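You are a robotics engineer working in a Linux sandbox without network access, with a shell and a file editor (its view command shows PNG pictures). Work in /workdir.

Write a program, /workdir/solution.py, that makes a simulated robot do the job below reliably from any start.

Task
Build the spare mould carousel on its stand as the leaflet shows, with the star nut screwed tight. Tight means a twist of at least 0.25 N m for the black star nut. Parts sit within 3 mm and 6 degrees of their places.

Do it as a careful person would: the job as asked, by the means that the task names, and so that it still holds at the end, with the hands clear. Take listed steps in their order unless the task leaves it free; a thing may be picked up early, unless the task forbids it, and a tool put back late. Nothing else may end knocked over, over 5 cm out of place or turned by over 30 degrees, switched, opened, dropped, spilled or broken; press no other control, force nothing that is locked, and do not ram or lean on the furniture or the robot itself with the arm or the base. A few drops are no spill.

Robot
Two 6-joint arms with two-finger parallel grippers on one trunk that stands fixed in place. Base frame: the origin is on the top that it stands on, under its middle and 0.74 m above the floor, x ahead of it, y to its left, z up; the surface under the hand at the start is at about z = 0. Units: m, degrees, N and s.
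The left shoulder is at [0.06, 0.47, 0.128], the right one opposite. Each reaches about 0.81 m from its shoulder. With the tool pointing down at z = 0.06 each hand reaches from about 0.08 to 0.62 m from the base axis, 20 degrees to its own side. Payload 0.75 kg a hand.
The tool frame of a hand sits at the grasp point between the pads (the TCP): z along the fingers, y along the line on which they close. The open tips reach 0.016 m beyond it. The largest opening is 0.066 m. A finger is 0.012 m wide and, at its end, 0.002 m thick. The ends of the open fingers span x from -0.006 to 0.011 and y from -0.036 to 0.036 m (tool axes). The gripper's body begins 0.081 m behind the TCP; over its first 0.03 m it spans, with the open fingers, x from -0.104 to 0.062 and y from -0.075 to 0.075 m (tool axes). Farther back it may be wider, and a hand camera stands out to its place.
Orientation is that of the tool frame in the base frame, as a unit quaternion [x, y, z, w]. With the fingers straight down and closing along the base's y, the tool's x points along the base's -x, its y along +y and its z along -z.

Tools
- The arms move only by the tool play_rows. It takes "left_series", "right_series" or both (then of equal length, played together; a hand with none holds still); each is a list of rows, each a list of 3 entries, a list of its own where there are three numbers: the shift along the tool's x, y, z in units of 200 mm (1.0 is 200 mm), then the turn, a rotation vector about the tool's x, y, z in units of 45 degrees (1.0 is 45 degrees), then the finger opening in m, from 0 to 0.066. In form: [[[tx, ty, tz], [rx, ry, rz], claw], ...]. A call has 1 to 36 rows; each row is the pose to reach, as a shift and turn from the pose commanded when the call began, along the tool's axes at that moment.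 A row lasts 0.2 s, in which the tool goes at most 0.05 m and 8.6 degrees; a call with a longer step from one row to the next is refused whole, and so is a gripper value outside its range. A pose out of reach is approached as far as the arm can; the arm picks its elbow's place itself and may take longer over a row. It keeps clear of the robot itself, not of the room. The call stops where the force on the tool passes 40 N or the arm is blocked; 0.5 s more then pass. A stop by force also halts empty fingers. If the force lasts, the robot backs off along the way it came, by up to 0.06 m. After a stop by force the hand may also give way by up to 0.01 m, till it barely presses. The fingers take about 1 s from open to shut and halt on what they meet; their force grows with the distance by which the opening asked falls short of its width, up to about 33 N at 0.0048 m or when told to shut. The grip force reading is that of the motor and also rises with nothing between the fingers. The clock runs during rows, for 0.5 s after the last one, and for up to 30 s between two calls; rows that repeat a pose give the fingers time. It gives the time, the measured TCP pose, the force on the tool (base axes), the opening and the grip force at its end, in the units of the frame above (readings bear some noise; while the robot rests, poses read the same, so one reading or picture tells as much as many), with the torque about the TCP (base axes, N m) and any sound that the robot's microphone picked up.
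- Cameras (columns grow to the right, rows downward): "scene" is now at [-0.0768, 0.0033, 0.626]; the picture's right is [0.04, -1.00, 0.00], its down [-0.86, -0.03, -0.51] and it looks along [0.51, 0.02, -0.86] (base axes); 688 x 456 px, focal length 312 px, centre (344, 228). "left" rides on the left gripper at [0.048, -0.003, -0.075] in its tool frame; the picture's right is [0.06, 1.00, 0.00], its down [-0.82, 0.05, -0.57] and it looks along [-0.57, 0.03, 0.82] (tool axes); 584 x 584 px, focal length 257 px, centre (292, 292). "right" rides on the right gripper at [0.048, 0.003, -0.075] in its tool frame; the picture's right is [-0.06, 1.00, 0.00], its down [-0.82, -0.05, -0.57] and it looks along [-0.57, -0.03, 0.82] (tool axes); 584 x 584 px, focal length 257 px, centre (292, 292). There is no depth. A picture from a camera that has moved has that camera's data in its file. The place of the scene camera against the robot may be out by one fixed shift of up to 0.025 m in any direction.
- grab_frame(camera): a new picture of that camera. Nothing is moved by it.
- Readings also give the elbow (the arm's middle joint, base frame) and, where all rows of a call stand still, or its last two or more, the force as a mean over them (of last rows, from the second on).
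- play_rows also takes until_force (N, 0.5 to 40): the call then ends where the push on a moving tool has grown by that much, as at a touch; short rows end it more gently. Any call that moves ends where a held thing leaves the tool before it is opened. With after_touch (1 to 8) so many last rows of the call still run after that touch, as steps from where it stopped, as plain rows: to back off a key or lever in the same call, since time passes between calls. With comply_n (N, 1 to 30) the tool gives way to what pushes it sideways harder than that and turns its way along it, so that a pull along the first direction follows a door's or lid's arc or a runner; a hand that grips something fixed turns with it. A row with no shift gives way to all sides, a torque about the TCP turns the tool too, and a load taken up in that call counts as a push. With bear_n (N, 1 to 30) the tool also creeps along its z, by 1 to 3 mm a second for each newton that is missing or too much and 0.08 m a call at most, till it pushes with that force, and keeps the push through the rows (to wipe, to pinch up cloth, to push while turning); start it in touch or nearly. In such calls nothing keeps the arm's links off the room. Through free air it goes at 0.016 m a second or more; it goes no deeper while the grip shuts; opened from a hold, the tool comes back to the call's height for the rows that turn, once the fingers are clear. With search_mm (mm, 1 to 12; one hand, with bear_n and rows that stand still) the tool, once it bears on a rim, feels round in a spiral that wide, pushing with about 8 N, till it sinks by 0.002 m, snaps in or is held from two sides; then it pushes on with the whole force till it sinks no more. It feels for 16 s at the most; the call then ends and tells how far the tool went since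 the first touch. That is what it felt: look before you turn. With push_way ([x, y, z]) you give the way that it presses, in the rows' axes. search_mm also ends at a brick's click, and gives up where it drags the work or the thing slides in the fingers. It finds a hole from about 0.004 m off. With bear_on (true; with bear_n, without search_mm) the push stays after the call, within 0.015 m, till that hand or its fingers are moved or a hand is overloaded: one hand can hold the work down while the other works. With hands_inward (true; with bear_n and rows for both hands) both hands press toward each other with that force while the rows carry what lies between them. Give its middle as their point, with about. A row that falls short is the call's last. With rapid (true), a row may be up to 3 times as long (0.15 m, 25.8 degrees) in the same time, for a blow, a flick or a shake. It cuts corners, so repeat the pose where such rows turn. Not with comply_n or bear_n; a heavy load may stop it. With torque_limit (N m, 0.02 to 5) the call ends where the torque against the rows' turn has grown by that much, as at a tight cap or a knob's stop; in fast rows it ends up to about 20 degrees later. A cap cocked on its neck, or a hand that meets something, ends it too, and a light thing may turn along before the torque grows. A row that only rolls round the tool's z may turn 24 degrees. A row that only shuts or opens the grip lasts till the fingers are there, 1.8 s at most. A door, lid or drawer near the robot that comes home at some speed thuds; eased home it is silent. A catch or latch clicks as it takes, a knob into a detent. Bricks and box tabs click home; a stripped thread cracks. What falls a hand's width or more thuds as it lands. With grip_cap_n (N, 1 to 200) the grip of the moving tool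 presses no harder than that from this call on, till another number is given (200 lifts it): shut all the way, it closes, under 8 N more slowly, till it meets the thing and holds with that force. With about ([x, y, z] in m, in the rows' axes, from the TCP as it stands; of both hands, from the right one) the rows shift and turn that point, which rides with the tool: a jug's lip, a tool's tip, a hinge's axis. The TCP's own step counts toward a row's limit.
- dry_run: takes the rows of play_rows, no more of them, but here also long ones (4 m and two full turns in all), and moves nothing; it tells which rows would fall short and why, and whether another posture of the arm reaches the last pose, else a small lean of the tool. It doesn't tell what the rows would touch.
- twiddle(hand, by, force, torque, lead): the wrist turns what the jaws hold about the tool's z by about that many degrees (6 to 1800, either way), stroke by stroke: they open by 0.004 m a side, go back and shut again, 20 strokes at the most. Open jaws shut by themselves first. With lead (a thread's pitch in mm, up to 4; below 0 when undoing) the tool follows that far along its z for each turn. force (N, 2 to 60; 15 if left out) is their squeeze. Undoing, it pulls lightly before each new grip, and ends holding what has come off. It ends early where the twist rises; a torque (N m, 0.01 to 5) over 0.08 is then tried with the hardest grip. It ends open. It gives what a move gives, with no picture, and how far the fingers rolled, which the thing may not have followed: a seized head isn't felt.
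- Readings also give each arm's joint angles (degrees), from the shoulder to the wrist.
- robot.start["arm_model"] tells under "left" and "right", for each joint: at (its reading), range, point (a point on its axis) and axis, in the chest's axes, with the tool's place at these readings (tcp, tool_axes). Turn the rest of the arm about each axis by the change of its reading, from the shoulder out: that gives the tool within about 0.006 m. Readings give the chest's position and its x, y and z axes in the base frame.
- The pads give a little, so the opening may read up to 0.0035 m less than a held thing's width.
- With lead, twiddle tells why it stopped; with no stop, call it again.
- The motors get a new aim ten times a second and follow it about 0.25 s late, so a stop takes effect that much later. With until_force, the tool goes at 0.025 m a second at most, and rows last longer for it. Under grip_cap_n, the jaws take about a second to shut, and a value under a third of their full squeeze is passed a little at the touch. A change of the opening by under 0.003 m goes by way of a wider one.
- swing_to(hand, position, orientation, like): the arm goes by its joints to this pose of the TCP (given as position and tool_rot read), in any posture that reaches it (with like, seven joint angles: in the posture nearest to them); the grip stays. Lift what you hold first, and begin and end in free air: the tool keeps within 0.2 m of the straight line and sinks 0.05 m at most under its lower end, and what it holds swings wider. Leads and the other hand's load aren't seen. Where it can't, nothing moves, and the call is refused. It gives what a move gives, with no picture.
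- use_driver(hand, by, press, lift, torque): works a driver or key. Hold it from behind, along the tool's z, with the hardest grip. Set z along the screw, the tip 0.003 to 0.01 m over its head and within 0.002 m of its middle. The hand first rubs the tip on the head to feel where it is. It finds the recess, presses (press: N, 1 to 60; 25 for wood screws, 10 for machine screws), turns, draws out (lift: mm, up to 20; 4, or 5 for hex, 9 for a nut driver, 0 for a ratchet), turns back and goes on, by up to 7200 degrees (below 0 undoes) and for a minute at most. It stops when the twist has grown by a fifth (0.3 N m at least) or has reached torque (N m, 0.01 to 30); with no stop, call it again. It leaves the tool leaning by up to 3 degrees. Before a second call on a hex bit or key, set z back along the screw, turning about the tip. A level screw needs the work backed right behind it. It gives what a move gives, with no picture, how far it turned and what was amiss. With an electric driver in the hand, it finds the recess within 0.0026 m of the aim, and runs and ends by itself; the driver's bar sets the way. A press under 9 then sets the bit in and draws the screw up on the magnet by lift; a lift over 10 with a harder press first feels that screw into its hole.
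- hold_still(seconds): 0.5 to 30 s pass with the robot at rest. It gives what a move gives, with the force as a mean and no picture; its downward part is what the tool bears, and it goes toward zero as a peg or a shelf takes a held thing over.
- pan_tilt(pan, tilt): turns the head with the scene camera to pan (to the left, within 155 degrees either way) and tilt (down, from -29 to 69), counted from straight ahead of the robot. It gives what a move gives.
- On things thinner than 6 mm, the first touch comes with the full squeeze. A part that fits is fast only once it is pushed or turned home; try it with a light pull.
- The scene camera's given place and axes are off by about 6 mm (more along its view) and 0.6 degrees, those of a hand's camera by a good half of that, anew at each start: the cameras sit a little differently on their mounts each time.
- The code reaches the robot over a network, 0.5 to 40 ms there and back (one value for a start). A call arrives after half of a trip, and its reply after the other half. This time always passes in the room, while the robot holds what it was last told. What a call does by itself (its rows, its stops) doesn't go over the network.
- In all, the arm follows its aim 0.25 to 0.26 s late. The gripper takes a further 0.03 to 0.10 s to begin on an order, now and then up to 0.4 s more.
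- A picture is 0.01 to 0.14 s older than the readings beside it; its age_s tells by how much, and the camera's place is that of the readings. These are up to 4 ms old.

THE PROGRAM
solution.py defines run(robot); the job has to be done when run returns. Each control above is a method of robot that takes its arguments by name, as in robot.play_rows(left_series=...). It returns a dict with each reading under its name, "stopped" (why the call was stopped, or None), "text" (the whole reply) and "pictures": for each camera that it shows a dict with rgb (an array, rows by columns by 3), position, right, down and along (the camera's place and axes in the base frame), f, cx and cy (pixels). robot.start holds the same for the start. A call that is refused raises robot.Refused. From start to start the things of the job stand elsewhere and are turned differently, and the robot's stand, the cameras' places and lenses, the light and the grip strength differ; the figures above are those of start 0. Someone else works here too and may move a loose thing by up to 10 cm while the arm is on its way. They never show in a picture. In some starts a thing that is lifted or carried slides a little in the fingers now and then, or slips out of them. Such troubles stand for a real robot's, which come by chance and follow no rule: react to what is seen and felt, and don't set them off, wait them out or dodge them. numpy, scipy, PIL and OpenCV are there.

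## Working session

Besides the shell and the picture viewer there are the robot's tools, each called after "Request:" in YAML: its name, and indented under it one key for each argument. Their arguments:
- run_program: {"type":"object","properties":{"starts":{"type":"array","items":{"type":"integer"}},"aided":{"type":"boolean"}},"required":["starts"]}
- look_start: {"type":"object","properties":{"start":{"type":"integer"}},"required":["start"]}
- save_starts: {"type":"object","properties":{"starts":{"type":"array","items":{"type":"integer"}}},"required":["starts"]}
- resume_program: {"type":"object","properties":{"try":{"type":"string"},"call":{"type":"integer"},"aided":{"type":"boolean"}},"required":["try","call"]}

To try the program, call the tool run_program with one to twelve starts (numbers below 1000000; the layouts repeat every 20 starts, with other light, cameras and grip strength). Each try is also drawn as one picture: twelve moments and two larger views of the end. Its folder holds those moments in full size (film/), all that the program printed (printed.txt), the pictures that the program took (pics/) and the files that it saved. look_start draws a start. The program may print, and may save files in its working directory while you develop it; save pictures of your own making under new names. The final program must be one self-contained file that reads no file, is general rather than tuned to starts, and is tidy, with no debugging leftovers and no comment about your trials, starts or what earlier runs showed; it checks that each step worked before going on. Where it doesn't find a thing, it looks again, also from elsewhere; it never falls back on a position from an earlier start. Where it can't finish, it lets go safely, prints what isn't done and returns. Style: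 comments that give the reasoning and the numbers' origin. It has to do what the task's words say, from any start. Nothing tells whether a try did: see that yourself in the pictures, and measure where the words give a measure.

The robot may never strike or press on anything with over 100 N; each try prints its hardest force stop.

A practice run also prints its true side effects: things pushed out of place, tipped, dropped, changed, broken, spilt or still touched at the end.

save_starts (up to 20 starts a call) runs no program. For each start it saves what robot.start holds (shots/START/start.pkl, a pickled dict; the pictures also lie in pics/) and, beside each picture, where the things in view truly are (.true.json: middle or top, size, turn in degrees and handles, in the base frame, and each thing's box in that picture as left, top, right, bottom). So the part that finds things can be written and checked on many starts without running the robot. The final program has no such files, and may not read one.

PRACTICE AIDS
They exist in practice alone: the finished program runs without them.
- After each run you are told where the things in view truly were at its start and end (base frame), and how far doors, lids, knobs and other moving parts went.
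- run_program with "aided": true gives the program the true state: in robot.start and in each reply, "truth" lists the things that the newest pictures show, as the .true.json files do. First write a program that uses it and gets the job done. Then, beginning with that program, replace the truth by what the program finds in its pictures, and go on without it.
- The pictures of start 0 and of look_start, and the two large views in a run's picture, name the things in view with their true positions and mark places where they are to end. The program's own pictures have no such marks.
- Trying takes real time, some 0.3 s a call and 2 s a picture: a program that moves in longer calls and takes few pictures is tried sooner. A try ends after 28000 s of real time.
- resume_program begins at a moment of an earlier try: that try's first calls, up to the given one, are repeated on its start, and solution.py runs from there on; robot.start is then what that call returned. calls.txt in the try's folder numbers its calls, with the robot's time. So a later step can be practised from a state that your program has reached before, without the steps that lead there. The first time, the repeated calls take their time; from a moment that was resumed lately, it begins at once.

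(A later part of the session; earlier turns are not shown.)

```bash
cd /workdir && ls && wc -l src/*.py && cat src/g_job.py
```

```text
build.py
dev
pics
runs
shots
solution.py
src
src_021
start0
view
   117 src/a_head.py
   174 src/b_shapes.py
   314 src/c_view.py
   229 src/d_arm.py
   436 src/e_world.py
   207 src/f_plan.py
   632 src/g_job.py
  2109 total


# ---------------------------------------------------------------------------------------------------------------------
# The job
# ---------------------------------------------------------------------------------------------------------------------

ORDER = (RING, PLATE, CUP, EJECTOR, BELL, NUT)
# Poses of the left hand (x, y, z, yaw, pitch), mirrored for the right one. All are higher than anything on the bench.
PARKED = (0.27, 0.43, 0.3, 0, 0)  # out of the scene camera's sight of the parts and out of the other arm's way
LOOKOUTS = ((0.33, 0.14, 0.23, -50, 10), (0.45, 0.3, 0.22, 0, 0), (0.3, 0.34, 0.22, 20, -10),
            (0.16, 0.17, 0.22, -100, 0))

# The nut sinks 1.5 mm a turn. It runs with under 0.08 N m till it meets the bell; then the twist grows by 0.013 N m a
# degree. It is pulled to nearly twice the 0.25 N m asked for, since the torque is reckoned from the motors.
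THREAD, SNUG, TIGHT = 1.5 * MM, 0.2, 0.48
ROLL = 165  # how far the last joint is turned either way; its stop is at about 175 degrees


def stance(arm, x, y, z, yaw, pitch):
    return shift(x, -arm.side * y, z) @ pointing(-arm.side * yaw, pitch)


def seats_on(shape, T, base):
    """The seats of a shape on what carries it: the plate for the cups, a cup for an ejector, else the stand."""
    if shape is CUP:  # its spigot is 7 mm long, as the plate is thick
        return [Seat(T @ shift(x * MM, y * MM), 0.02, [7 * MM], base=base) for x, y in CUP_SEATS]
    if shape is EJECTOR:
        # The fingers do not fit into the cup, so it slides down the last 38 mm, led by 13 mm of its stem in the hole.
        return [Seat(T @ shift(z=(17 - 51) * MM), 0.089, [51 * MM], 38 * MM, base)]
    # Heights (mm) over the bench: of the seat, and of the part's foot where it meets the post's shoulder (118), the
    # pin (73), the cups' rims (107) or the thread (142). The bell's bore begins 38 mm over its foot.
    z, *gates = {RING: (50.2, 118), PLATE: (60.2, 118, 73), BELL: (73, 107, 118 - 38), NUT: (122.8, 142)}[shape]
    drop = 6 * MM if shape is NUT else 0.0  # it meets the thread 10 mm over its seat, so this presses it on lightly
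    return [Seat(T @ shift(z=z * MM), STAND.height + (8 - z) * MM, [(g - z) * MM for g in gates], drop, base)]


# Which arm takes which thing, with what grip, pose of the tool and play of the fingers, and to which seats.
Plan = namedtuple('Plan', 'cost thing arm grip tool play seats', defaults=[None] * 6)


class Job:
    def __init__(self, robot):
        self.robot = robot
        self.arms = [Arm(robot, 'left'), Arm(robot, 'right')]
        self.world = World(self.arms)
        self.out = None    # the arm that is over the bench
        self.failed = []   # the tool's poses of grasps that came to nothing
        self.missing = 0   # how many things the last search left unfound
        self.idle = 0      # how many steps have been taken since the carousel last grew
        self.in_vain = 0   # how many searches in a row have found nothing
        self.surveyed = self.tight = False
        self.mats = {}     # the mat's colour in each camera
        for name, picture in robot.start['pictures'].items():
            view = View(picture)
            self.mats[name] = view.bench
            for arm in self.arms:
                if arm.name == name:
                    arm.bracket = find_mount(view, arm)

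    # -- looking

    def picture(self, arm=None):
        name = arm.name if arm else 'scene'
        view = View(self.robot.grab_frame(camera=name)['pictures'][name], self.mats[name])
        if arm:
            view.hold(arm)
        return view

    def look(self, arm=None, wanted=None, thorough=False):
        """Take a picture, measure what the hand holds, and update the map. Returns the things' sightings."""
        view = self.picture(arm)
        if arm and arm.part:
            self.measure_held(view, arm)
        for shape in ORDER:
            for seat in self.vacant(shape):
                self.world.try_seat(view, shape, seat.T)
        seen = self.world.observe(view, wanted, thorough)
        if arm:
            arm.fix = view.tool @ inverse(arm.forward(arm.true(arm.read, arm.load)))
        self.world.carve(view)
        self.noted(view, seen)
        view.fade()
        return seen

    def measure_held(self, view, arm):
        """The jaws fix a part across; it may still have slid along the pads or swung about them."""
        pads = view.tool @ pose(at=PAD - 0.006 * UP)
        part = inverse(pads) @ view.tool @ arm.in_hand
        others = self.world.solids()
        best = fit(view, arm.part, pads @ part, others, slack=(1.5, 2, 2, 1.5 * MM, MM, 1.5 * MM), about=pads)
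        for swing, slide in ((5, 0.005), (45, 0.014)):
            if best and best.edges > 0.82:
                break
            shifts = lattice(span(slide, 0.001 + slide / 14), [0], span(slide, 0.001 + slide / 14)) @ pads[:3, :3].T
            slid = best_fit(view, arm.part, pads @ turn('y', span(swing, 5)) @ part, shifts, others,
                            slack=(2, 4, 4, 3 * MM, MM, 3 * MM), about=pads, reaches=(8, 5, 3, 2, 2))
            if slid and slid.edges > (best.edges + 0.06 if best else 0):  # a slide has to be borne out clearly
                best = slid
        self.say('held', best and (round(best.edges, 2), round(best.colours, 2), step_of(inverse(arm.in_hand) @ inverse(view.tool) @ best.T) * K))
        arm.measured = best is not None and best.edges > 0.55  # in the fingers' shadow, colours tell little
        if arm.measured:
            arm.in_hand = inverse(view.tool) @ best.T
            view.held = [(arm.part, best.T)]

    def survey(self):
        """Map the bench and calibrate: first from the head, then from each hand."""
        for arm in self.arms:
            arm.follow(np.linspace(arm.read, arm.joints_for(stance(arm, *PARKED)), 30)[1:])
        self.robot.pan_tilt(pan=0, tilt=60)
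        views = [self.picture()]
        self.world.observe(views[0])
        self.noted(views[0], self.world.seen_in(views[0]))
        for arm in self.arms:
            for k, lookout in enumerate(LOOKOUTS):
                arm.follow(np.linspace(arm.read, arm.joints_for(stance(arm, *lookout)), 30)[1:])
                views.append(self.picture(arm))
                if k < 2 and self.world.things:
                    self.world.align(views[-1])
                self.world.observe(views[-1])
                self.noted(views[-1], self.world.seen_in(views[-1]))
            arm.follow(np.linspace(arm.read, arm.joints_for(stance(arm, *PARKED)), 30)[1:])
        for view in views:
            self.world.carve(view)
            view.fade()
        self.surveyed = True

    def overlook(self, point, height, away=0.0, thorough=False):
        """Look at a point from this height and about this far away on the level, with the arm that does it best."""
        yaws, aways = lattice(np.arange(0, 360, 20), [0, 0.08, 0.16]).T
        # The camera looks 35 degrees off the fingers. 15 degrees off them, the point shows just clear of their tips.
        pitches = np.degrees(np.arctan2(aways, height - point[2])) - 15
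        eyes = pose(at=point * [1, 1, 0] + height * UP) @ turn('z', yaws) @ shift(-aways)
        tools = eyes @ pointing(0, pitches) @ pose(at=-self.arms[0].mount[:3, 3])
        hidden = sum(shape.hides(carry(inverse(T), eyes[:, :3, 3]), carry(inverse(T), point[None])[0])
                     for shape, T in self.world.solids() if shape.distance(carry(inverse(T), point[None]))[0] > 0)
        costs = np.array([np.where(self.planner().room(arm, tools, OPEN) < 1, np.inf, arm.strain(arm.backward(tools)))
                          + 15 * abs(aways - away) + hidden + 0.3 * (arm is not self.out) for arm in self.arms])
        if np.isfinite(costs.min()):
            k, j = np.unravel_index(costs.argmin(), costs.shape)
            self.arms[k].claw = OPEN
            self.travel(self.arms[k], tools[j])
            self.look(self.arms[k], thorough=thorough)

    def confirm(self):
        """Look down on all that is on the map but not for sure, and strike off what is not there."""
        for thing in list(self.world.things):
            if thing in self.world.things and not thing.sure:
                steep = any(angle(s.view.T[:3, 3] - thing.middle, UP) < 12 for s in thing.sightings)
                self.overlook(thing.middle, 0.26, 0.08 * steep)  # a look-alike gives itself away from another side
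            if thing in self.world.things and not thing.sure:
                self.say('STRUCK OFF', thing.shape.name, thing.middle)
                self.world.things.remove(thing)

    def lost(self):
        return [shape for shape, count in World.KIT.items() for _ in range(count - len(self.world.all(shape)))]

    def search(self):
        """Look for what is not on the map: round the hand, in the carousel, from the head, then all over the bench."""
        self.say('SEARCH', [s.name for s in self.lost()])
        before, away = len(self.lost()), 0.16 * (self.in_vain % 2)  # a second search looks from the side

        def look_at(point):
            if self.lost():
                self.overlook(point * [1, 1, 0], 0.28, away, thorough=True)
                self.confirm()

        if self.out:
            look_at(self.out.tool[:3, 3])
        if self.best(STAND):
            look_at(self.best(STAND).middle)
        if self.lost():
            self.park()
            self.look()
            self.confirm()
        for point in lattice([0.15, 0.33, 0.5], [0, -0.2, 0.2, -0.4, 0.4], [0]):
            look_at(point)
        self.in_vain = self.in_vain + 1 if len(self.lost()) >= before else 0
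        self.missing = len(self.lost())

    # -- moving

    def planner(self, *without):
        return Planner(self.world, self.world.solids(without))

    def park(self):
        if self.out:
            self.travel(self.out, stance(self.out, *PARKED))
            self.out = None

    def travel(self, arm, goal):
        if self.out is not arm:
            self.park()
        self.out = arm
        arm.fix = pose()
        # When nothing else has worked for some steps, the margins round the gripper are used up.
        arm.follow(self.planner().way(arm, goal, -0.1 * np.clip(self.idle - 3, 0, 3)))

    def settle(self, arm, goal, point, tolerance, free=True):
        """Bring the tool to a pose till this point of it is there. Each move ends about 0.7 mm off, at random."""
        for _ in range(6):
            miss = (carry(arm.tool, point[None]) - carry(goal, point[None]))[0]
            if length(miss * [1, 1, 0.5]) < tolerance and length(step_of(inverse(goal) @ arm.tool)[:3]) < np.radians(1):
                break
            arm.follow(arm.line(arm.tool, goal), speed=0.06, learn=free)
            tolerance *= 1.1

    # -- what is where

    def best(self, shape):
        return max(self.world.all(shape), key=lambda t: sum(s.merit / s.range for s in t.sightings), default=None)

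    def seats(self, shape):
        """The places of the parts of this shape in the carousel, as far as it stands."""
        bases = self.seated(PLATE) if shape is CUP else self.seated(CUP) if shape is EJECTOR else [self.best(STAND)]
        return [seat for base in bases if base for seat in seats_on(shape, base.T, base)]

    @staticmethod
    def sits(thing, seat):
        """Whether a part is at a seat. Once it is down, the fit holds it closer than the cameras can measure; one that
        has caught on a rim is higher by 5 mm or leans by 8 degrees at least."""
        off = inverse(seat.T) @ thing.T
        x, y, z = (off @ shift(z=thing.shape.height))[:3, 3] - UP * thing.shape.height
        turned = thing.shape is PLATE and abs(wrap(heading(off[:3, 0]), 72)) > 3
        most = 15 * MM if thing.shape is NUT else 3 * MM  # the nut counts once it is on the thread
        return thing.fixed and np.hypot(x, y) < 0.02 or (np.hypot(x, y) < 4 * MM and -6 * MM < z < most
                                                         and angle(off[:3, 2], UP) < 5 and not turned)

    def seated(self, shape):
        seats = self.seats(shape)
        return [t for t in self.world.all(shape) if any(self.sits(t, s) for s in seats)]

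    def vacant(self, shape):
        return [s for s in self.seats(shape) if not any(self.sits(t, s) for t in self.world.all(shape))]

    def loose(self, shape):
        seated = self.seated(shape)
        return [t for t in self.world.all(shape) if t not in seated]

    # -- plans

    def place_costs(self, arm, shape, seats, grip, planner):
        """For each side from which a part may be gripped, the least cost of setting it on one of the seats."""
        count = len(planner.turns(shape))
        turns = turn('z', np.arange(0, 360, 6 if shape is PLATE else 15))
        costs = planner.places(arm, shape, seats, grip.pose, grip.width, turns)[1].min(0)
        if shape is PLATE and seats[0].base:  # only five of its turns fit the pin
            return np.tile(costs.reshape(5, -1).min(0), 5)
        return np.full(count, costs.min())

    def picks(self, arm, thing, grip, play):
        """The best pose of the tool for each side, and its cost; what has failed before is tried last."""
        rest = thing.T if thing.shape.period else level(thing.T)
        tools, costs = (a[0] for a in self.planner(thing).picks(arm, thing.shape, rest[None], grip, play))
        for tool in self.failed:
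            gap = step_of(inverse(tool) @ tools)
            costs += 3 * ((length(gap[:, 3:]) < 0.02) & (length(gap[:, :3]) < 0.6))
        return tools, costs + 1.5 * (play < PLAYS[0])

    def plan(self, things, seats):
        """The best way to take one of these things to one of these seats."""
        shape, best = things[0].shape, Plan(np.inf)
        for arm in self.arms:
            for grip in GRIPS[shape]:
                if not grip.final or grip.cost > best.cost:
                    continue
                onward = self.place_costs(arm, shape, seats, grip, self.planner(*things[:len(things) == 1]))
                if grip.cost + onward.min() >= best.cost:
                    continue
                for thing in things:
                    for play in PLAYS:
                        tools, costs = self.picks(arm, thing, grip, play)
                        costs = costs + onward + 0.3 * (arm is not self.out) + 2 * (not thing.sure)
                        if costs.min() < best.cost:
                            best = Plan(costs.min(), thing, arm, grip, tools[costs.argmin()], play, seats)
        return best

    def stops(self, shape, near, without=(), rests=None):
        """Seats on open places of the bench, away from the carousel, in each way that the part may be laid."""
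        points = lattice(np.arange(0.08, 0.56, 0.02), np.arange(-0.4, 0.41, 0.02), [0.02])
< truncated lines 299-364 >
...se Trouble(f'the {shape.name} is not where it was')
        if plan.seats and thing in self.seated(shape):
            raise Trouble(f'the {shape.name} is in its seat after all')
        now = pose(aligned(before, thing.T[:3, 2])[:3, :3], thing.T[:3, 3])
        if shape is EJECTOR:
            now = self.rested(thing, now)
        if shape.period:
            now = now @ turn('z', wrap(heading((inverse(now) @ thing.T)[:3, 0]), shape.period))
        in_part = inverse(before) @ plan.tool
        tool = shift(z=max(0, MM - lowest(now @ in_part, claw))) @ now @ in_part  # the fingertips stay off the bench
        room = self.planner(thing).room(arm, tool @ shift(z=-np.array([0, grip.hover / 3])), claw).min()
        self.say('pick', shape.name, 'moved', (tool[:3, 3] - plan.tool[:3, 3]) * 1e3, 'room', room)
        if room < -0.1:
            raise Trouble(f'there is no room at the {shape.name}')
        self.settle(arm, tool @ shift(z=-0.8 * grip.hover), PAD, 1.5 * MM)
        arm.follow(arm.line(arm.tool, tool), speed=0.06)
        self.settle(arm, tool, PAD, 1.2 * MM)
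        self.say('at', (carry(arm.tool, PAD[None]) - carry(tool, PAD[None]))[0] * 1e3)
        arm.grip(0)
        self.say('grip', arm.opening)
        if abs(arm.opening - grip.width) > 5 * MM:
            arm.grip(claw)
            arm.follow(arm.line(arm.tool, tool @ shift(z=-grip.hover)), speed=0.06, learn=False)
            self.look(arm, thing)
            raise Trouble(f'the fingers did not close on the {shape.name}')
        self.world.things.remove(thing)
        arm.part, arm.width, arm.in_hand = shape, arm.opening, inverse(arm.tool) @ now
        arm.in_hand[1, 3] -= carry(arm.in_hand, (in_part @ pose(at=PAD))[None, :3, 3] * UP)[0, 1]  # the jaws centre it

    def aim(self, arm, seats):
        """The seat that the arm can best go to as it holds the part now, and the part's turn on it; or None."""
        shape = arm.part
        turns = turn('z', np.arange(0, 360, 72 if shape is PLATE and seats[0].base else 7.5))
        tools, costs = self.planner().places(arm, shape, seats, inverse(arm.in_hand), arm.width, turns)
        q = np.nan_to_num(arm.backward(tools))
        costs += length(q - arm.read) / 400
        if shape is NUT and seats[0].base:  # the wrist needs room for a long first turn
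            costs += abs(arm.side * q[..., 5] + 0.9 * ROLL) / 40
        k, j = np.unravel_index(costs.argmin(), costs.shape)
        return (seats[k], turns[j]) if np.isfinite(costs.min()) else None

    def place(self, arm, seats):
        """Carry the held part to one of the seats, put it in and let go."""
        shape = arm.part
        for _ in range(3):
            aim, held = self.aim(arm, seats), arm.in_hand
            if not aim:
                raise Trouble(f'the {shape.name} cannot be set as it is held')
            seat, spin = aim
            self.travel(arm, shift(z=seat.entry) @ seat.T @ spin @ inverse(held))
            self.look(arm)
            slid = step_of(inverse(held) @ arm.in_hand)
            if length(slid[3:]) < 5 * MM and length(slid[:3]) < np.radians(8):
                break
        if seat.base and not arm.measured:
            raise Trouble(f'the {shape.name} does not show clearly in the fingers')

        def goal():
            """The seat as the map has it now."""
            fresh = seats_on(shape, seat.base.T, seat.base) if seat.base else [seat]
            return min(fresh, key=lambda s: length(s.T[:3, 3] - seat.T[:3, 3])).T @ spin

        def tool(height, aside=pose()):
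            return shift(z=height) @ goal() @ aside @ inverse(arm.in_hand)

        def sinks(height, aside=pose()):
            """Go down, and tell how far over the seat the part has got."""
            arm.follow(arm.line(arm.tool, tool(height, aside)), speed=0.04, learn=False)
            off = (arm.tool @ arm.in_hand)[:3, 3] - goal()[:3, 3]
            self.say('sinks', height * 1e3, off * 1e3)
            return off[2]

        self.settle(arm, tool(seat.entry), arm.in_hand[:3, 3], 2 * MM)
        # The arm gives 1 mm for each newton, so going 8 mm past a rim presses gently, and the lag tells a catch.
        height = seat.entry
        for k, gate in enumerate(seat.gates):
            # After two tries at the middle come tries round it, about the fit's play away; the pin takes turns instead.
            wide = (3.5 if shape is EJECTOR else 1.3) * MM
            asides = turn('z', [1.5, -1.5, 3, -3]) if shape is PLATE and k else pose(at=circle(wide, 5))
            for attempt, aside in enumerate([pose(), pose(), *asides]):
                if attempt:
                    self.settle(arm, tool(gate + 3 * MM if k else seat.entry), arm.in_hand[:3, 3], 3 * MM, free=not k)
                    self.look(arm)
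                tolerance = (0.8, 1.3 if shape is BELL else 2.8)[k] * MM  # by then the post leads the plate
                self.settle(arm, tool(gate + 3 * MM, aside), arm.in_hand[:3, 3], tolerance, free=not k)
                height = sinks(max(gate - 9 * MM, seat.drop - MM), aside)
                if height < max(gate - 5.5 * MM, seat.drop + 3 * MM):
                    break
            else:
                arm.follow(arm.line(arm.tool, tool(seat.entry)), speed=0.06, learn=False)
                raise Trouble(f'the {shape.name} does not go in')
        if height > seat.drop + 2 * MM:
            sinks(seat.drop - MM)
        T = goal()
        if shape is NUT and seat.base:
            self.catch_thread(arm)
            T = arm.tool @ arm.in_hand
        self.release(arm, T, FITTED if seat.base else FLAT if seat.T[2, 2] > 0.9 else PROPPED)
        thing = self.world.things[-1]  #dbg
        arm.rise(max(0.05, seat.entry - seat.drop))
        self.look(arm)
        self.say('placed', bool(thing.sightings), step_of(inverse(T) @ thing.T) * K)

    def lay_down(self, arm):
        """After a mishap on its way the part is laid on the bench: in a usual way, or else just as it hangs."""
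        T = arm.tool @ arm.in_hand
        stops = self.stops(arm.part, T[:3, 3])
        if not self.aim(arm, stops):
            height = min(carry(T, arm.part.hull)[:, 2].min(), lowest(arm.tool, OPEN) - 5 * MM)
            stops = self.stops(arm.part, T[:3, 3], rests=turn('z', np.arange(0, 360, 30)) @ shift(z=-height) @ T)
        self.place(arm, stops)

    def release(self, arm, T, slack):
        self.world.add(arm.part, T, slack)
        arm.part = None
        arm.grip(min(OPEN, arm.width + 8 * MM))

    def catch_thread(self, arm):
        """Turn the nut as it is pressed on. If it binds so soon, it is cocked and has to come off again."""
        start = arm.rolled
        if arm.roll(ROLL - start, 15, torque_limit=SNUG):
            arm.roll(-ROLL - arm.rolled, 15)
            raise Trouble('the star nut is cocked on the thread')

    def tighten(self):
        """Take the nut anew, now on the post's axis, screw it down stroke by stroke and pull it tight."""
        nut, seat = self.seated(NUT)[0], self.seats(NUT)[0]
        ways = [(arm, *self.picks(arm, nut, SCREWING, PLAYS[0])) for arm in self.arms]
        arm, tools, costs = min(ways, key=lambda way: way[2].min() + (way[0] is not self.out))
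        if not np.isfinite(costs.min()):
            raise Trouble('there is no way to take the star nut')
        self.grasp(Plan(costs.min(), nut, arm, SCREWING, tools[costs.argmin()], PLAYS[0]))

        def regrip(turned):
            """The hand follows the nut down. The wrist goes back by whole lobes, so the pads land in hollows again."""
            arm.claw = OPEN
            arm.rows(np.tile(THREAD * turned / 360 * UP, (3, 1)), 0)
            arm.roll(-NUT.period * ((arm.rolled + ROLL) // NUT.period), 22)
            arm.grip(0)

        def height():
            return (arm.tool @ arm.in_hand)[2, 3] - seat.T[2, 3]

        try:
            stroke = 0
            for _ in range(12):  # it takes 7 strokes from the top of the thread
                regrip(stroke)
                stroke = ROLL - arm.rolled
                snug = arm.roll(stroke, 15, torque_limit=SNUG)
                self.say('stroke', stroke, snug, height() * 1e3, arm.opening)
                if snug or height() < -4 * MM:
                    break
            if snug and height() < 6.5 * MM:  # the hand lags the nut by up to 3 mm
                regrip(0)  # this also takes the last stroke's twist off the wrist, so that the limit counts from 0
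                before = arm.rolled  #dbg
                self.tight = arm.roll(70, 2, torque_limit=TIGHT)
                self.say('tight', self.tight, arm.rolled - before, height() * 1e3)
        finally:
            if arm.part:
                self.release(arm, arm.tool @ arm.in_hand, FITTED)
        arm.rise(0.05)
        self.look(arm)
        self.confirm()
        self.say('nut', [(t.T[:3, 3] - seat.T[:3, 3]) * 1e3 for t in self.seated(NUT)])
        self.tight = self.tight and any(t.T[2, 3] - seat.T[2, 3] < 5.5 * MM for t in self.seated(NUT))
        if not self.tight:
            raise Trouble('the star nut has not come down tight on the bell')

    def carry_out(self, plan):
        self.say('PLAN', plan.thing.shape.name, plan.thing.middle, plan.arm.name, 'tilt', plan.grip.tilt, 'cost', plan.cost, 'final' if plan.seats[0].base else plan.seats[0].T[:3, 3])
        self.failed.append(plan.tool)
        self.grasp(plan)
        plan.arm.rise(0.04)
        self.place(plan.arm, plan.seats)
        self.failed.pop()

    def future(self):
        """The plate and the cups as they will stand."""
        plate = self.seats(PLATE)[0].T
        return [(PLATE, plate)] + [(CUP, s.T) for s in seats_on(CUP, plate, None)]

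    def future_seats(self, shape):
        plate, *cups = (T for _, T in self.future())
        bases = [plate @ shift(z=CUP.height)] if shape is CUP else cups if shape is EJECTOR else [self.best(STAND).T]
        return [seat for T in bases for seat in seats_on(shape, T, self.best(STAND))]

    def in_the_way(self):
        """The loose parts that could not be taken once the plate and the cups stand over them."""
        found, axis = [], self.best(STAND).middle
        for thing in [t for shape in ORDER[2:] for t in self.world.all(shape)]:
            gap = length((carry(thing.T, thing.shape.hull) - axis)[:, :2]).min() - PLATE.radius
            if gap < 0.1:
                later = Planner(self.world, self.world.solids([thing]) + self.future())
                rest = thing.T if thing.shape.period else level(thing.T)
                cost = min(later.picks(arm, thing.shape, rest[None], grip)[1].min()
                           for arm in self.arms for grip in GRIPS[thing.shape] if grip.final and grip.cost < 3.5)
                if gap < 0.005 or cost > 3.5:
                    found.append(thing)
        return found

    def advance(self, shape):
        """One pick and one place towards seating the parts of this shape."""
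        if shape in (RING, PLATE):
            for thing in self.in_the_way():
                plan = self.plan_move(thing, self.future_seats(thing.shape), self.future())
                if plan.thing:
                    return self.carry_out(plan)
        things, seats = self.loose(shape), self.vacant(shape)
        things = [t for t in things if t.middle[2] > 0.06] or things  # one that lies on the carousel may block a seat
        plan = self.plan(things, seats)
        if plan.cost > 7:
            plan = min([plan] + [self.plan_move(t, seats) for t in things], key=lambda p: p.cost + 3 * (p is not plan))
        if not plan.thing:
            for thing in things:  # a closer look may show more room round them
                self.overlook(thing.middle, 0.22, 0.08 * (self.idle % 3))
            raise Trouble(f'there is no way to take the {shape.name}')
        self.carry_out(plan)

    def step(self):
        """Do the next thing that is to be done."""
        if not self.surveyed:
            return self.survey()
        self.checkpoint()
        if self.out and self.out.part:
            return self.lay_down(self.out)
        for lower, upper in ((RING, PLATE), (PLATE, CUP), (CUP, BELL), (BELL, NUT)):
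            for thing in self.seated(lower):  # what has a part on it can neither move nor be seen well
                thing.fixed = bool(self.seated(upper))
                thing.sure |= thing.fixed
        self.confirm()
        shape = next((s for s in ORDER if self.vacant(s)), None)
        self.missing = min(self.missing, len(self.lost()))
        if len(self.lost()) > self.missing or not self.best(STAND) or shape and not self.loose(shape):
            self.search()
        elif shape:
            self.advance(shape)
        elif not self.tight:
            self.tighten()

    def recover(self):
        """After a stop the hand may be in touch with something, and its command is unknown."""
        arm = self.out
        if arm and arm.command is None:
            if not arm.part:
                arm.claw = min(OPEN, arm.opening + 8 * MM)
            arm.rise(0.04)
            arm.take_command()

    def undone(self):
        counts = [(World.KIT[shape] - sum(t.sure for t in self.seated(shape)), shape.name) for shape in ORDER]
        unset = [f'{count} x {name} not set' for count, name in counts if count > 0]
        return unset if self.tight else unset + ['the star nut is not tight']

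    def build(self):
        """Go on while there is hope: 15 steps without one more part in its seat, or 2 searches in vain, end it."""
        record = 0
        while self.undone() and self.idle < 15 and self.in_vain < 2:
            try:
                self.recover()
                self.step()
            except Exception as trouble:  # also a refused call, or a fit that fails on an odd picture
                self.say('TROUBLE', trouble if isinstance(trouble, (Trouble, self.robot.Refused)) else 'EXC ' + traceback.format_exc())
                print(f'Trying again: {trouble}.')
            count = sum(len(self.seated(shape)) for shape in ORDER)
            record, self.idle = max(record, count), 0 if count > record else self.idle + 1
        self.leave()
        undone = '; '.join(self.undone())
        print(f'Not done: {undone}.' if undone else 'The carousel is built and its nut is tight.')

    def leave(self):
        """Take the hand clear. A part that it still holds is lowered till it touches, and let go there."""
        arm = self.out
        try:
            if arm and arm.part:
                down = np.linspace(0, arm.tool[2, 3], 36)[1:, None] * -UP @ arm.tool[:3, :3]
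                arm.part = None
                arm.rows(down, 0, until_force=15)
        except (Trouble, self.robot.Refused):
            pass  # the touch ends the rows
        try:
            self.recover()
            self.park()
        except (Trouble, self.robot.Refused) as trouble:
            print(f'The arm is not parked: {trouble}.')


def run(robot):
    Job(robot).build()
```

```bash
cd /workdir && cat src/d_arm.py
```

```text
# ---------------------------------------------------------------------------------------------------------------------
# The arms
# ---------------------------------------------------------------------------------------------------------------------

OPEN = 0.066
MASS = {RING: 0.14, PLATE: 0.45, CUP: 0.06, EJECTOR: 0.08, BELL: 0.08, NUT: 0.08}  # kg
# The hand cameras' nominal mounts in the tool frame: a rotation vector (degrees) and a place.
MOUNTS = {'left': ((-28.06, -26.44, 83.58), (0.048, -0.0027, -0.0744)),
          'right': ((-26.84, -28.55, 90.19), (0.0476, 0.0029, -0.0743))}


class Arm:
    """One arm. There are three sets of joint angles: the commanded, the read and the true ones.

    The read ones trail the command by the servo's sag and by friction, which follow() makes up for. The true ones
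    differ from the read ones by fixed offsets and by the links' flex, which the calibration finds.
    """
    UPPER, FORE, HAND = (0.06, 0, 0.3), 0.3, 0.1997  # the links, from robot.start['arm_model']
    # Degrees of sag for each N m of the arm's own weight and of a load, and half the width of the band of friction.
    SAG, LOAD_SAG = np.array([0, 0.15, 0.14, 0.6, 0.6, 0]), np.array([0, 0.216, 0.25, 1.55, 0.73, 0])
    FRICTION = np.array([0.13, 0.54, 0.43, 0.1, 0.15, 0.08])

    def __init__(self, robot, name):
        self.robot, self.name, self.side = robot, name, 1 if name == 'right' else -1
        model = robot.start['arm_model'][name]
        self.shoulder = np.add(model['point'][1], robot.start['chest position'])
        self.low, self.high = np.delete(model['range'], 2, 0).T  # the third of the seven readings is no joint
        self.errors = np.zeros(18)  # the joints' offsets (degrees) and flex (degrees per N m), and a step of the mount
        self.bracket = pose(Rotation.from_rotvec(MOUNTS[name][0], degrees=True).as_matrix(), MOUNTS[name][1])
        self.fix = pose()  # what the last picture showed to be amiss in the calibration, here and now
        self.claw = OPEN
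        self.part = self.in_hand = self.width = None  # what it holds: the shape, its pose in the tool frame, its width
        self.measured = False  # whether the last picture showed that pose
        self.command = None
        self.bias, self.friction = np.zeros(6), self.FRICTION.copy()
        self.doubt = np.tile(np.diag([0.15, 0.06]) ** 2, (6, 1, 1))
        self.note(robot.start)

    # -- kinematics

    @property
    def load(self):
        return MASS[self.part] if self.part else 0.0

    @property
    def mount(self):
        return self.bracket @ nudge(self.errors[12:])

    def links(self, q):
        upper = pose(at=self.shoulder) @ turn('z', self.side * q[..., 0]) @ turn('y', q[..., 1])
        elbow = upper @ shift(*self.UPPER) @ turn('y', q[..., 2] - 90)
        wrist = elbow @ turn('x', self.side * q[..., 3]) @ shift(self.FORE) @ turn('y', q[..., 4])
        return upper, elbow, wrist, wrist @ turn('x', self.side * q[..., 5]) @ shift(self.HAND) @ turn('y', 90)

    def forward(self, q):
        return self.links(q)[3]

    def backward(self, T):
        """The joint angles for a tool pose, with the elbow up and the wrist bent forward; nan out of reach."""
        wrist = T[..., :3, 3] - self.HAND * T[..., :3, 2] - self.shoulder
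        far, upper = length(wrist), length(self.UPPER)
        with np.errstate(invalid='ignore'):
            at_shoulder = np.degrees(np.arccos((upper ** 2 + far ** 2 - self.FORE ** 2) / (2 * upper * far)))
            at_elbow = np.degrees(np.arccos((upper ** 2 + self.FORE ** 2 - far ** 2) / (2 * upper * self.FORE)))
        crank = angle(np.array(self.UPPER), UP)
        waist, lean, bend = heading(wrist), angle(wrist, UP) - at_shoulder - crank, 180 - at_elbow + crank
        M = inverse(turn('z', waist) @ turn('y', lean + bend - 90)) @ T @ turn('y', -90)
        rest = np.degrees([np.arctan2(M[..., 1, 0], -M[..., 2, 0]), np.arccos(np.clip(M[..., 0, 0], -1, 1)),
                           np.arctan2(M[..., 0, 1], M[..., 0, 2])])
        return np.stack([self.side * waist, lean, bend, self.side * rest[0], rest[1], self.side * rest[2]], -1)

    def torques(self, q):
        """The joints' torques (N m) from the arm's own weight, and from 1 kg in the hand."""
        upper, elbow, wrist, tool = self.links(q)
        axes = np.stack([upper[..., :3, 1] * 0, upper[..., :3, 1], elbow[..., :3, 1], self.side * elbow[..., :3, 0],
                         wrist[..., :3, 1], self.side * tool[..., :3, 2]], -2)
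        pivots = np.stack([T[..., :3, 3] for T in (upper, upper, elbow, wrist, wrist, wrist)], -2)

        def weight(T, *point):
            return (axes * np.cross((T @ shift(*point))[..., None, :3, 3] - pivots, -9.81 * UP)).sum(-1)

        # Masses (kg) that fit the measured sag; each loads only the joints before it.
        own = (0.8 * weight(upper, 0.03, 0, 0.15) * (np.arange(6) < 2) + 0.75 * weight(elbow, 0.15) * (np.arange(6) < 3)
               + 0.9 * weight(tool, -0.015, 0, -0.11))
        return own, weight(tool, 0, 0, 0.02)

    def true(self, read, load):
        own, each = self.torques(read)
        return read + self.errors[:6] + self.errors[6:12] * (own + each * np.asarray(load)[..., None])

    def reading(self, true):
        read = true
        for _ in range(3):
            read = read + true - self.true(read, self.load)
        return read

    def sag(self, read):
        own, each = self.torques(read)
        return self.SAG * own + self.LOAD_SAG * each * self.load + self.bias

    def joints_for(self, T):
        return self.reading(self.backward(inverse(self.fix) @ T))

    def tool_at(self, read):
        return self.fix @ self.forward(self.true(read, self.load))

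    @property
    def tool(self):
        return self.tool_at(self.read)

    def strain(self, q):
        """How awkward each posture is; inf where the arm cannot take it."""
        with np.errstate(invalid='ignore'):
            spare = np.minimum(q - self.low, self.high - q).min(-1)
            # Near full stretch (11 degrees) or a straight wrist, a small move of the tool is a large one of the joints.
            spare = np.minimum(spare, np.minimum(q[..., 2] - 19, q[..., 4] - 12))
            cost = 4 / np.maximum(spare, 1) + (np.maximum(50 - q[..., 2], 0) / 18) ** 2
            return np.where(spare > 3, cost + (q[..., 3] / 120) ** 2 + (q[..., 5] / 250) ** 2, np.inf)

    # -- motion

    def note(self, reply):
        read = pose(Rotation.from_quat(reply[self.name + '_tool_rot']).as_matrix(), reply[self.name + '_position'])
        fine, coarse = self.backward(read), np.delete(reply[self.name + '_joint angles'], 2)
        self.read = fine if abs(fine - coarse).max() < 1 else coarse  # the pose tells more, but not at full stretch
        self.opening = reply[self.name + '_width']
        return reply

    def take_command(self):
        """Rows count from the commanded pose. After a stop or a skill that is unknown, so it is set anew."""
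        command = self.read - self.sag(self.read)
        T = self.forward(command)
        self.note(self.robot.swing_to(hand=self.name, position=T[:3, 3].tolist(),
                                      orientation=Rotation.from_matrix(T[:3, :3]).as_quat().tolist(),
                                      like=np.insert(command, 2, 0).tolist()))
        self.command = command

    def play(self, commands):
        """Send joint commands as rows, in as many calls as it takes."""
        while len(commands):
            steps = step_of(inverse(self.forward(self.command)) @ self.forward(commands[:36]))
            steps = steps[:np.argmax(np.r_[length(steps[:, :3]) > np.radians(120), True])]
            self.rows(steps[:, 3:], np.degrees(steps[:, :3]))
            self.command, commands = commands[len(steps) - 1], commands[len(steps):]

    def rows(self, shifts, turns, **options):
        """Move from wherever the tool is commanded to be, in its own axes. True if a torque_limit has ended it."""
        rows = [[(s / 0.2).tolist(), (t / 45).tolist(), self.claw] for s, t in zip(*np.broadcast_arrays(shifts, turns))]
        self.command = None
        reply = self.note(self.robot.play_rows(**{self.name + '_series': rows}, **options))
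        stopped = reply['stopped'] or 'out of reach' * ('out of reach' in reply['text'])
        if self.part and (self.opening < self.width - 6 * MM or 'left the tool' in (stopped or '')):
            lost, self.part = self.part, None
            raise Trouble(f'the {lost.name} has slipped out of the fingers')
        if stopped and 'torque grew' not in stopped:
            raise Trouble(f'the {self.name} arm stopped: {stopped}')
        return bool(stopped)

    def rise(self, height):
        """Lift the tool straight up, as far as it reaches. With its command unknown it may be in touch, so that is
        not set anew here."""
        heights = np.linspace(0, height, 16)
        height = (heights * np.isfinite(self.strain(self.joints_for(shift(z=heights) @ self.tool)))).max()
        if self.command is None:
            shares = np.r_[0, 0, np.linspace(0, 1, 2 + int(height / 0.012))]  # the fingers move first
            self.rows(shares[:, None] * height * UP @ self.tool[:3, :3], 0)
        else:
            self.follow(self.line(self.tool, shift(z=height) @ self.tool), speed=0.08, learn=not self.part)

    def roll(self, degrees, pace, **options):
        """Turn the tool about its z, by the pace (degrees) in each row. Only the last joint moves."""
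        return self.rows(0, np.linspace(0, degrees, 2 + int(abs(degrees) / pace))[1:, None] * UP, **options)

    @property
    def rolled(self):
        """The last joint's angle, counted the way that a right-hand thread is tightened."""
        return self.side * self.read[5]

    def follow(self, way, speed=0.16, learn=True):
        """Go through these joint angles (closely spaced, as they are to read) at this speed in m/s."""
        if not np.isfinite(way).all():
            raise Trouble(f'the {self.name} arm does not reach that far')
        if self.command is None:
            self.take_command()
        way = np.vstack([self.read, way])
        steps = step_of(inverse(self.forward(way[:-1])) @ self.forward(way[1:]))
        # A row lasts 0.2 s. 5.5 degrees a row leaves room for the lead below the limit of 8.6.
        rows = np.maximum(length(steps[:, 3:]) / (0.2 * speed), np.degrees(length(steps[:, :3])) / 5.5)
        rows = np.r_[0, np.cumsum(rows)]
        count = int(rows[-1]) + 1
        shares = np.linspace(0, 1, count + 1) if count < 3 else np.r_[0, (np.arange(count + 1) + 0.5) / (count + 1), 1]
        q = np.stack([np.interp(shares * rows[-1], rows, column) for column in way.T], 1)
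        # Each joint is led by its friction the way it has to go. The lead is kept till the joint has caught up and
        # then taken off, or the joint would creep on.
        sense = np.clip(np.diff(q, axis=0) / 0.02, -1, 1)
        level = q[1:] - self.sag(q[1:])
        led = level + self.friction * sense
        self.play(np.vstack([led, led[-1], led[-1], led[-1], level[-1]]))
        if learn:
            miss = length((self.forward(self.read) - self.forward(q[-1]))[:3, 3])
            self.missed(miss)  #dbg
            if miss > 0.02 + 0.03 * self.load:  # in free air it ends within half of that
                self.command = None
                raise Trouble(f'something holds the {self.name} arm back')
            self.learn(np.clip(self.read - q[-1], -0.8, 0.8), sense[-1], abs(q[-1] - q[0]))

    def learn(self, miss, sense, travel):
        """A Kalman step on each joint's sag and friction. The sag is less sure after a long way."""
        self.doubt[:, 0, 0] += min(0.1, 0.02 + 0.003 * travel.max()) ** 2
        for j in np.flatnonzero((abs(sense) == 1) & (travel > 0.2)):
            h = np.array([1, -sense[j]])
            gain = self.doubt[j] @ h / (h @ self.doubt[j] @ h + 0.15 ** 2)
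            self.bias[j] += gain[0] * miss[j]
            self.friction[j] += gain[1] * miss[j]
            self.doubt[j] -= np.outer(gain, h @ self.doubt[j])
        self.bias, self.friction = np.clip(self.bias, -1, 1), np.clip(self.friction, 0, 1)  # more comes from a touch

    def line(self, start, goal):
        """The joint angles along a straight way of the tool."""
        step = step_of(inverse(start) @ goal)
        count = 2 + int(max(length(step[3:]) / 0.01, length(step[:3]) / 0.07))
        return self.joints_for(start @ nudge(np.linspace(0, 1, count)[1:, None] * step))

    def grip(self, claw):
        command, self.claw = self.command, float(claw)
        self.rows(np.zeros((3, 3)), 0)
        self.command = command
```

```bash
cd /workdir && sed -n 295,368p src/g_job.py; cat build.py; cat dev/sum.sh; awk 'length>120' solution.py | wc -l
```

```text
            raise Trouble(f'there is no room for the {shape.name}')
        return stops

    def plan_move(self, thing, seats, future=()):
        """The best way to lay a part down elsewhere or otherwise, so that it can be taken to its seat from there."""
        shape = thing.shape
        stops = self.stops(shape, thing.middle, [thing])
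        poses = np.array([s.T for s in stops])
        now, later = self.planner(thing), Planner(self.world, self.world.solids([thing]) + list(future))
        onward = 12 + 10 * (poses[:, 2, 2] < 0.9)  # if it cannot go on from there, upright is nearer to it than lying
        best = Plan(np.inf)
        for arm in self.arms:
            for grip in [g for g in GRIPS[shape] if g.final and (g.cost < 1 or shape is not EJECTOR)]:
                final = self.place_costs(arm, shape, seats, grip, later).min()
                if np.isfinite(final):
                    onward = np.minimum(onward, final + later.picks(arm, shape, poses, grip)[1].min(1))
        for arm in self.arms:
            for grip in GRIPS[shape]:
                for play in PLAYS:
                    tools, costs = self.picks(arm, thing, grip, play)
                    if costs.min() + onward.min() < best.cost:
                        total = costs.min() + onward + now.places(arm, shape, stops, grip.pose, grip.width)[1].min(1)
                        total += length(poses[:, :3, 3] - thing.middle)
                        if total.min() < best.cost:
                            stop = stops[total.argmin()]
                            best = Plan(total.min(), thing, arm, grip, tools[costs.argmin()], play, [stop])
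        return best

    # -- handling

    def rested(self, thing, T):
        """An ejector that touches only the bench lies as its shape dictates, more exactly than a picture can tell."""
        rest, head = EJECTOR.rests[0][0], EJECTOR.mark[2]
        axis = turn('z', heading(T[:3, 2]))[:3, :3] @ rest[:3, 2]
        if angle(axis, T[:3, 2]) > 7 or self.planner(thing).distance(carry(T, EJECTOR.hull), 0.01).min() < 2 * MM:
            return T
        rot = aligned(T, axis)[:3, :3]
        return pose(rot, np.r_[carry(T, head[None])[0, :2], carry(rest, head[None])[0, 2]] - rot @ head)

    def grasp(self, plan):
        """Go to a part, look at it from near by and shut the fingers on it. It leaves the map for the hand."""
        arm, shape, grip = plan.arm, plan.thing.shape, plan.grip
        claw, before = min(OPEN, grip.width + 2 * plan.play), plan.thing.T
        arm.claw = claw
        self.travel(arm, plan.tool @ shift(z=-grip.hover))
        seen = self.look(arm, plan.thing)
        # The map may have a new entry for it, if it has been moved.
        middle = carry(before, shape.middle[None])[0]
        thing = min((t for t in seen if t.shape is shape), key=lambda t: length(t.middle - middle), default=None)
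        if thing is None or length(thing.middle - middle) > 0.015 or angle(thing.T[:3, 2], before[:3, 2]) > 20:
            raise Trouble(f'the {shape.name} is not where it was')
        if plan.seats and thing in self.seated(shape):
            raise Trouble(f'the {shape.name} is in its seat after all')
        now = pose(aligned(before, thing.T[:3, 2])[:3, :3], thing.T[:3, 3])
        if shape is EJECTOR:
            now = self.rested(thing, now)
        if shape.period:
            now = now @ turn('z', wrap(heading((inverse(now) @ thing.T)[:3, 0]), shape.period))
        in_part = inverse(before) @ plan.tool
        tool = shift(z=max(0, MM - lowest(now @ in_part, claw))) @ now @ in_part  # the fingertips stay off the bench
        room = self.planner(thing).room(arm, tool @ shift(z=-np.array([0, grip.hover / 3])), claw).min()
        self.say('pick', shape.name, 'moved', (tool[:3, 3] - plan.tool[:3, 3]) * 1e3, 'room', room)
        if room < -0.1:
            raise Trouble(f'there is no room at the {shape.name}')
        self.settle(arm, tool @ shift(z=-0.8 * grip.hover), PAD, 1.5 * MM)
        arm.follow(arm.line(arm.tool, tool), speed=0.06)
        self.settle(arm, tool, PAD, 1.2 * MM)
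        self.say('at', (carry(arm.tool, PAD[None]) - carry(tool, PAD[None]))[0] * 1e3)
        arm.grip(0)
        self.say('grip', arm.opening)
        if abs(arm.opening - grip.width) > 5 * MM:
            arm.grip(claw)
            arm.follow(arm.line(arm.tool, tool @ shift(z=-grip.hover)), speed=0.06, learn=False)
            self.look(arm, thing)
import glob,sys,re
files=sorted(glob.glob('/workdir/src/[a-x]_*.py'))
text=''.join(open(f).read() for f in files)
if len(sys.argv)==1:
    text=''.join(l for l in text.splitlines(True) if not re.match(r' *self\.(say|noted|checkpoint)\(',l) and not l.endswith('#dbg\n'))
for extra in sys.argv[1:]:
    if extra.endswith('.pkl'): text+='\nRESUME=%r\n'%('/workdir/runs/'+extra)
    else: text+='\n\n'+open('/workdir/dev/'+extra).read()
open('/workdir/solution.py','w').write(text)
compile(text,'solution.py','exec')
print(len(text.splitlines()),'lines')
#!/bin/bash
# short account of runs
for d in "$@"; do echo "== $d: $(tail -1 $d/printed.txt) | $(grep cpu $d/log.txt) | plans $(grep -c PLAN $d/log.txt) sinks $(grep -c sinks $d/log.txt)"; grep 'TROUBLE\|SEARCH\|STRUCK\|REFUSED\|EXC\|nut \[a\|stopped' $d/log.txt | cut -c1-170; done
13
```

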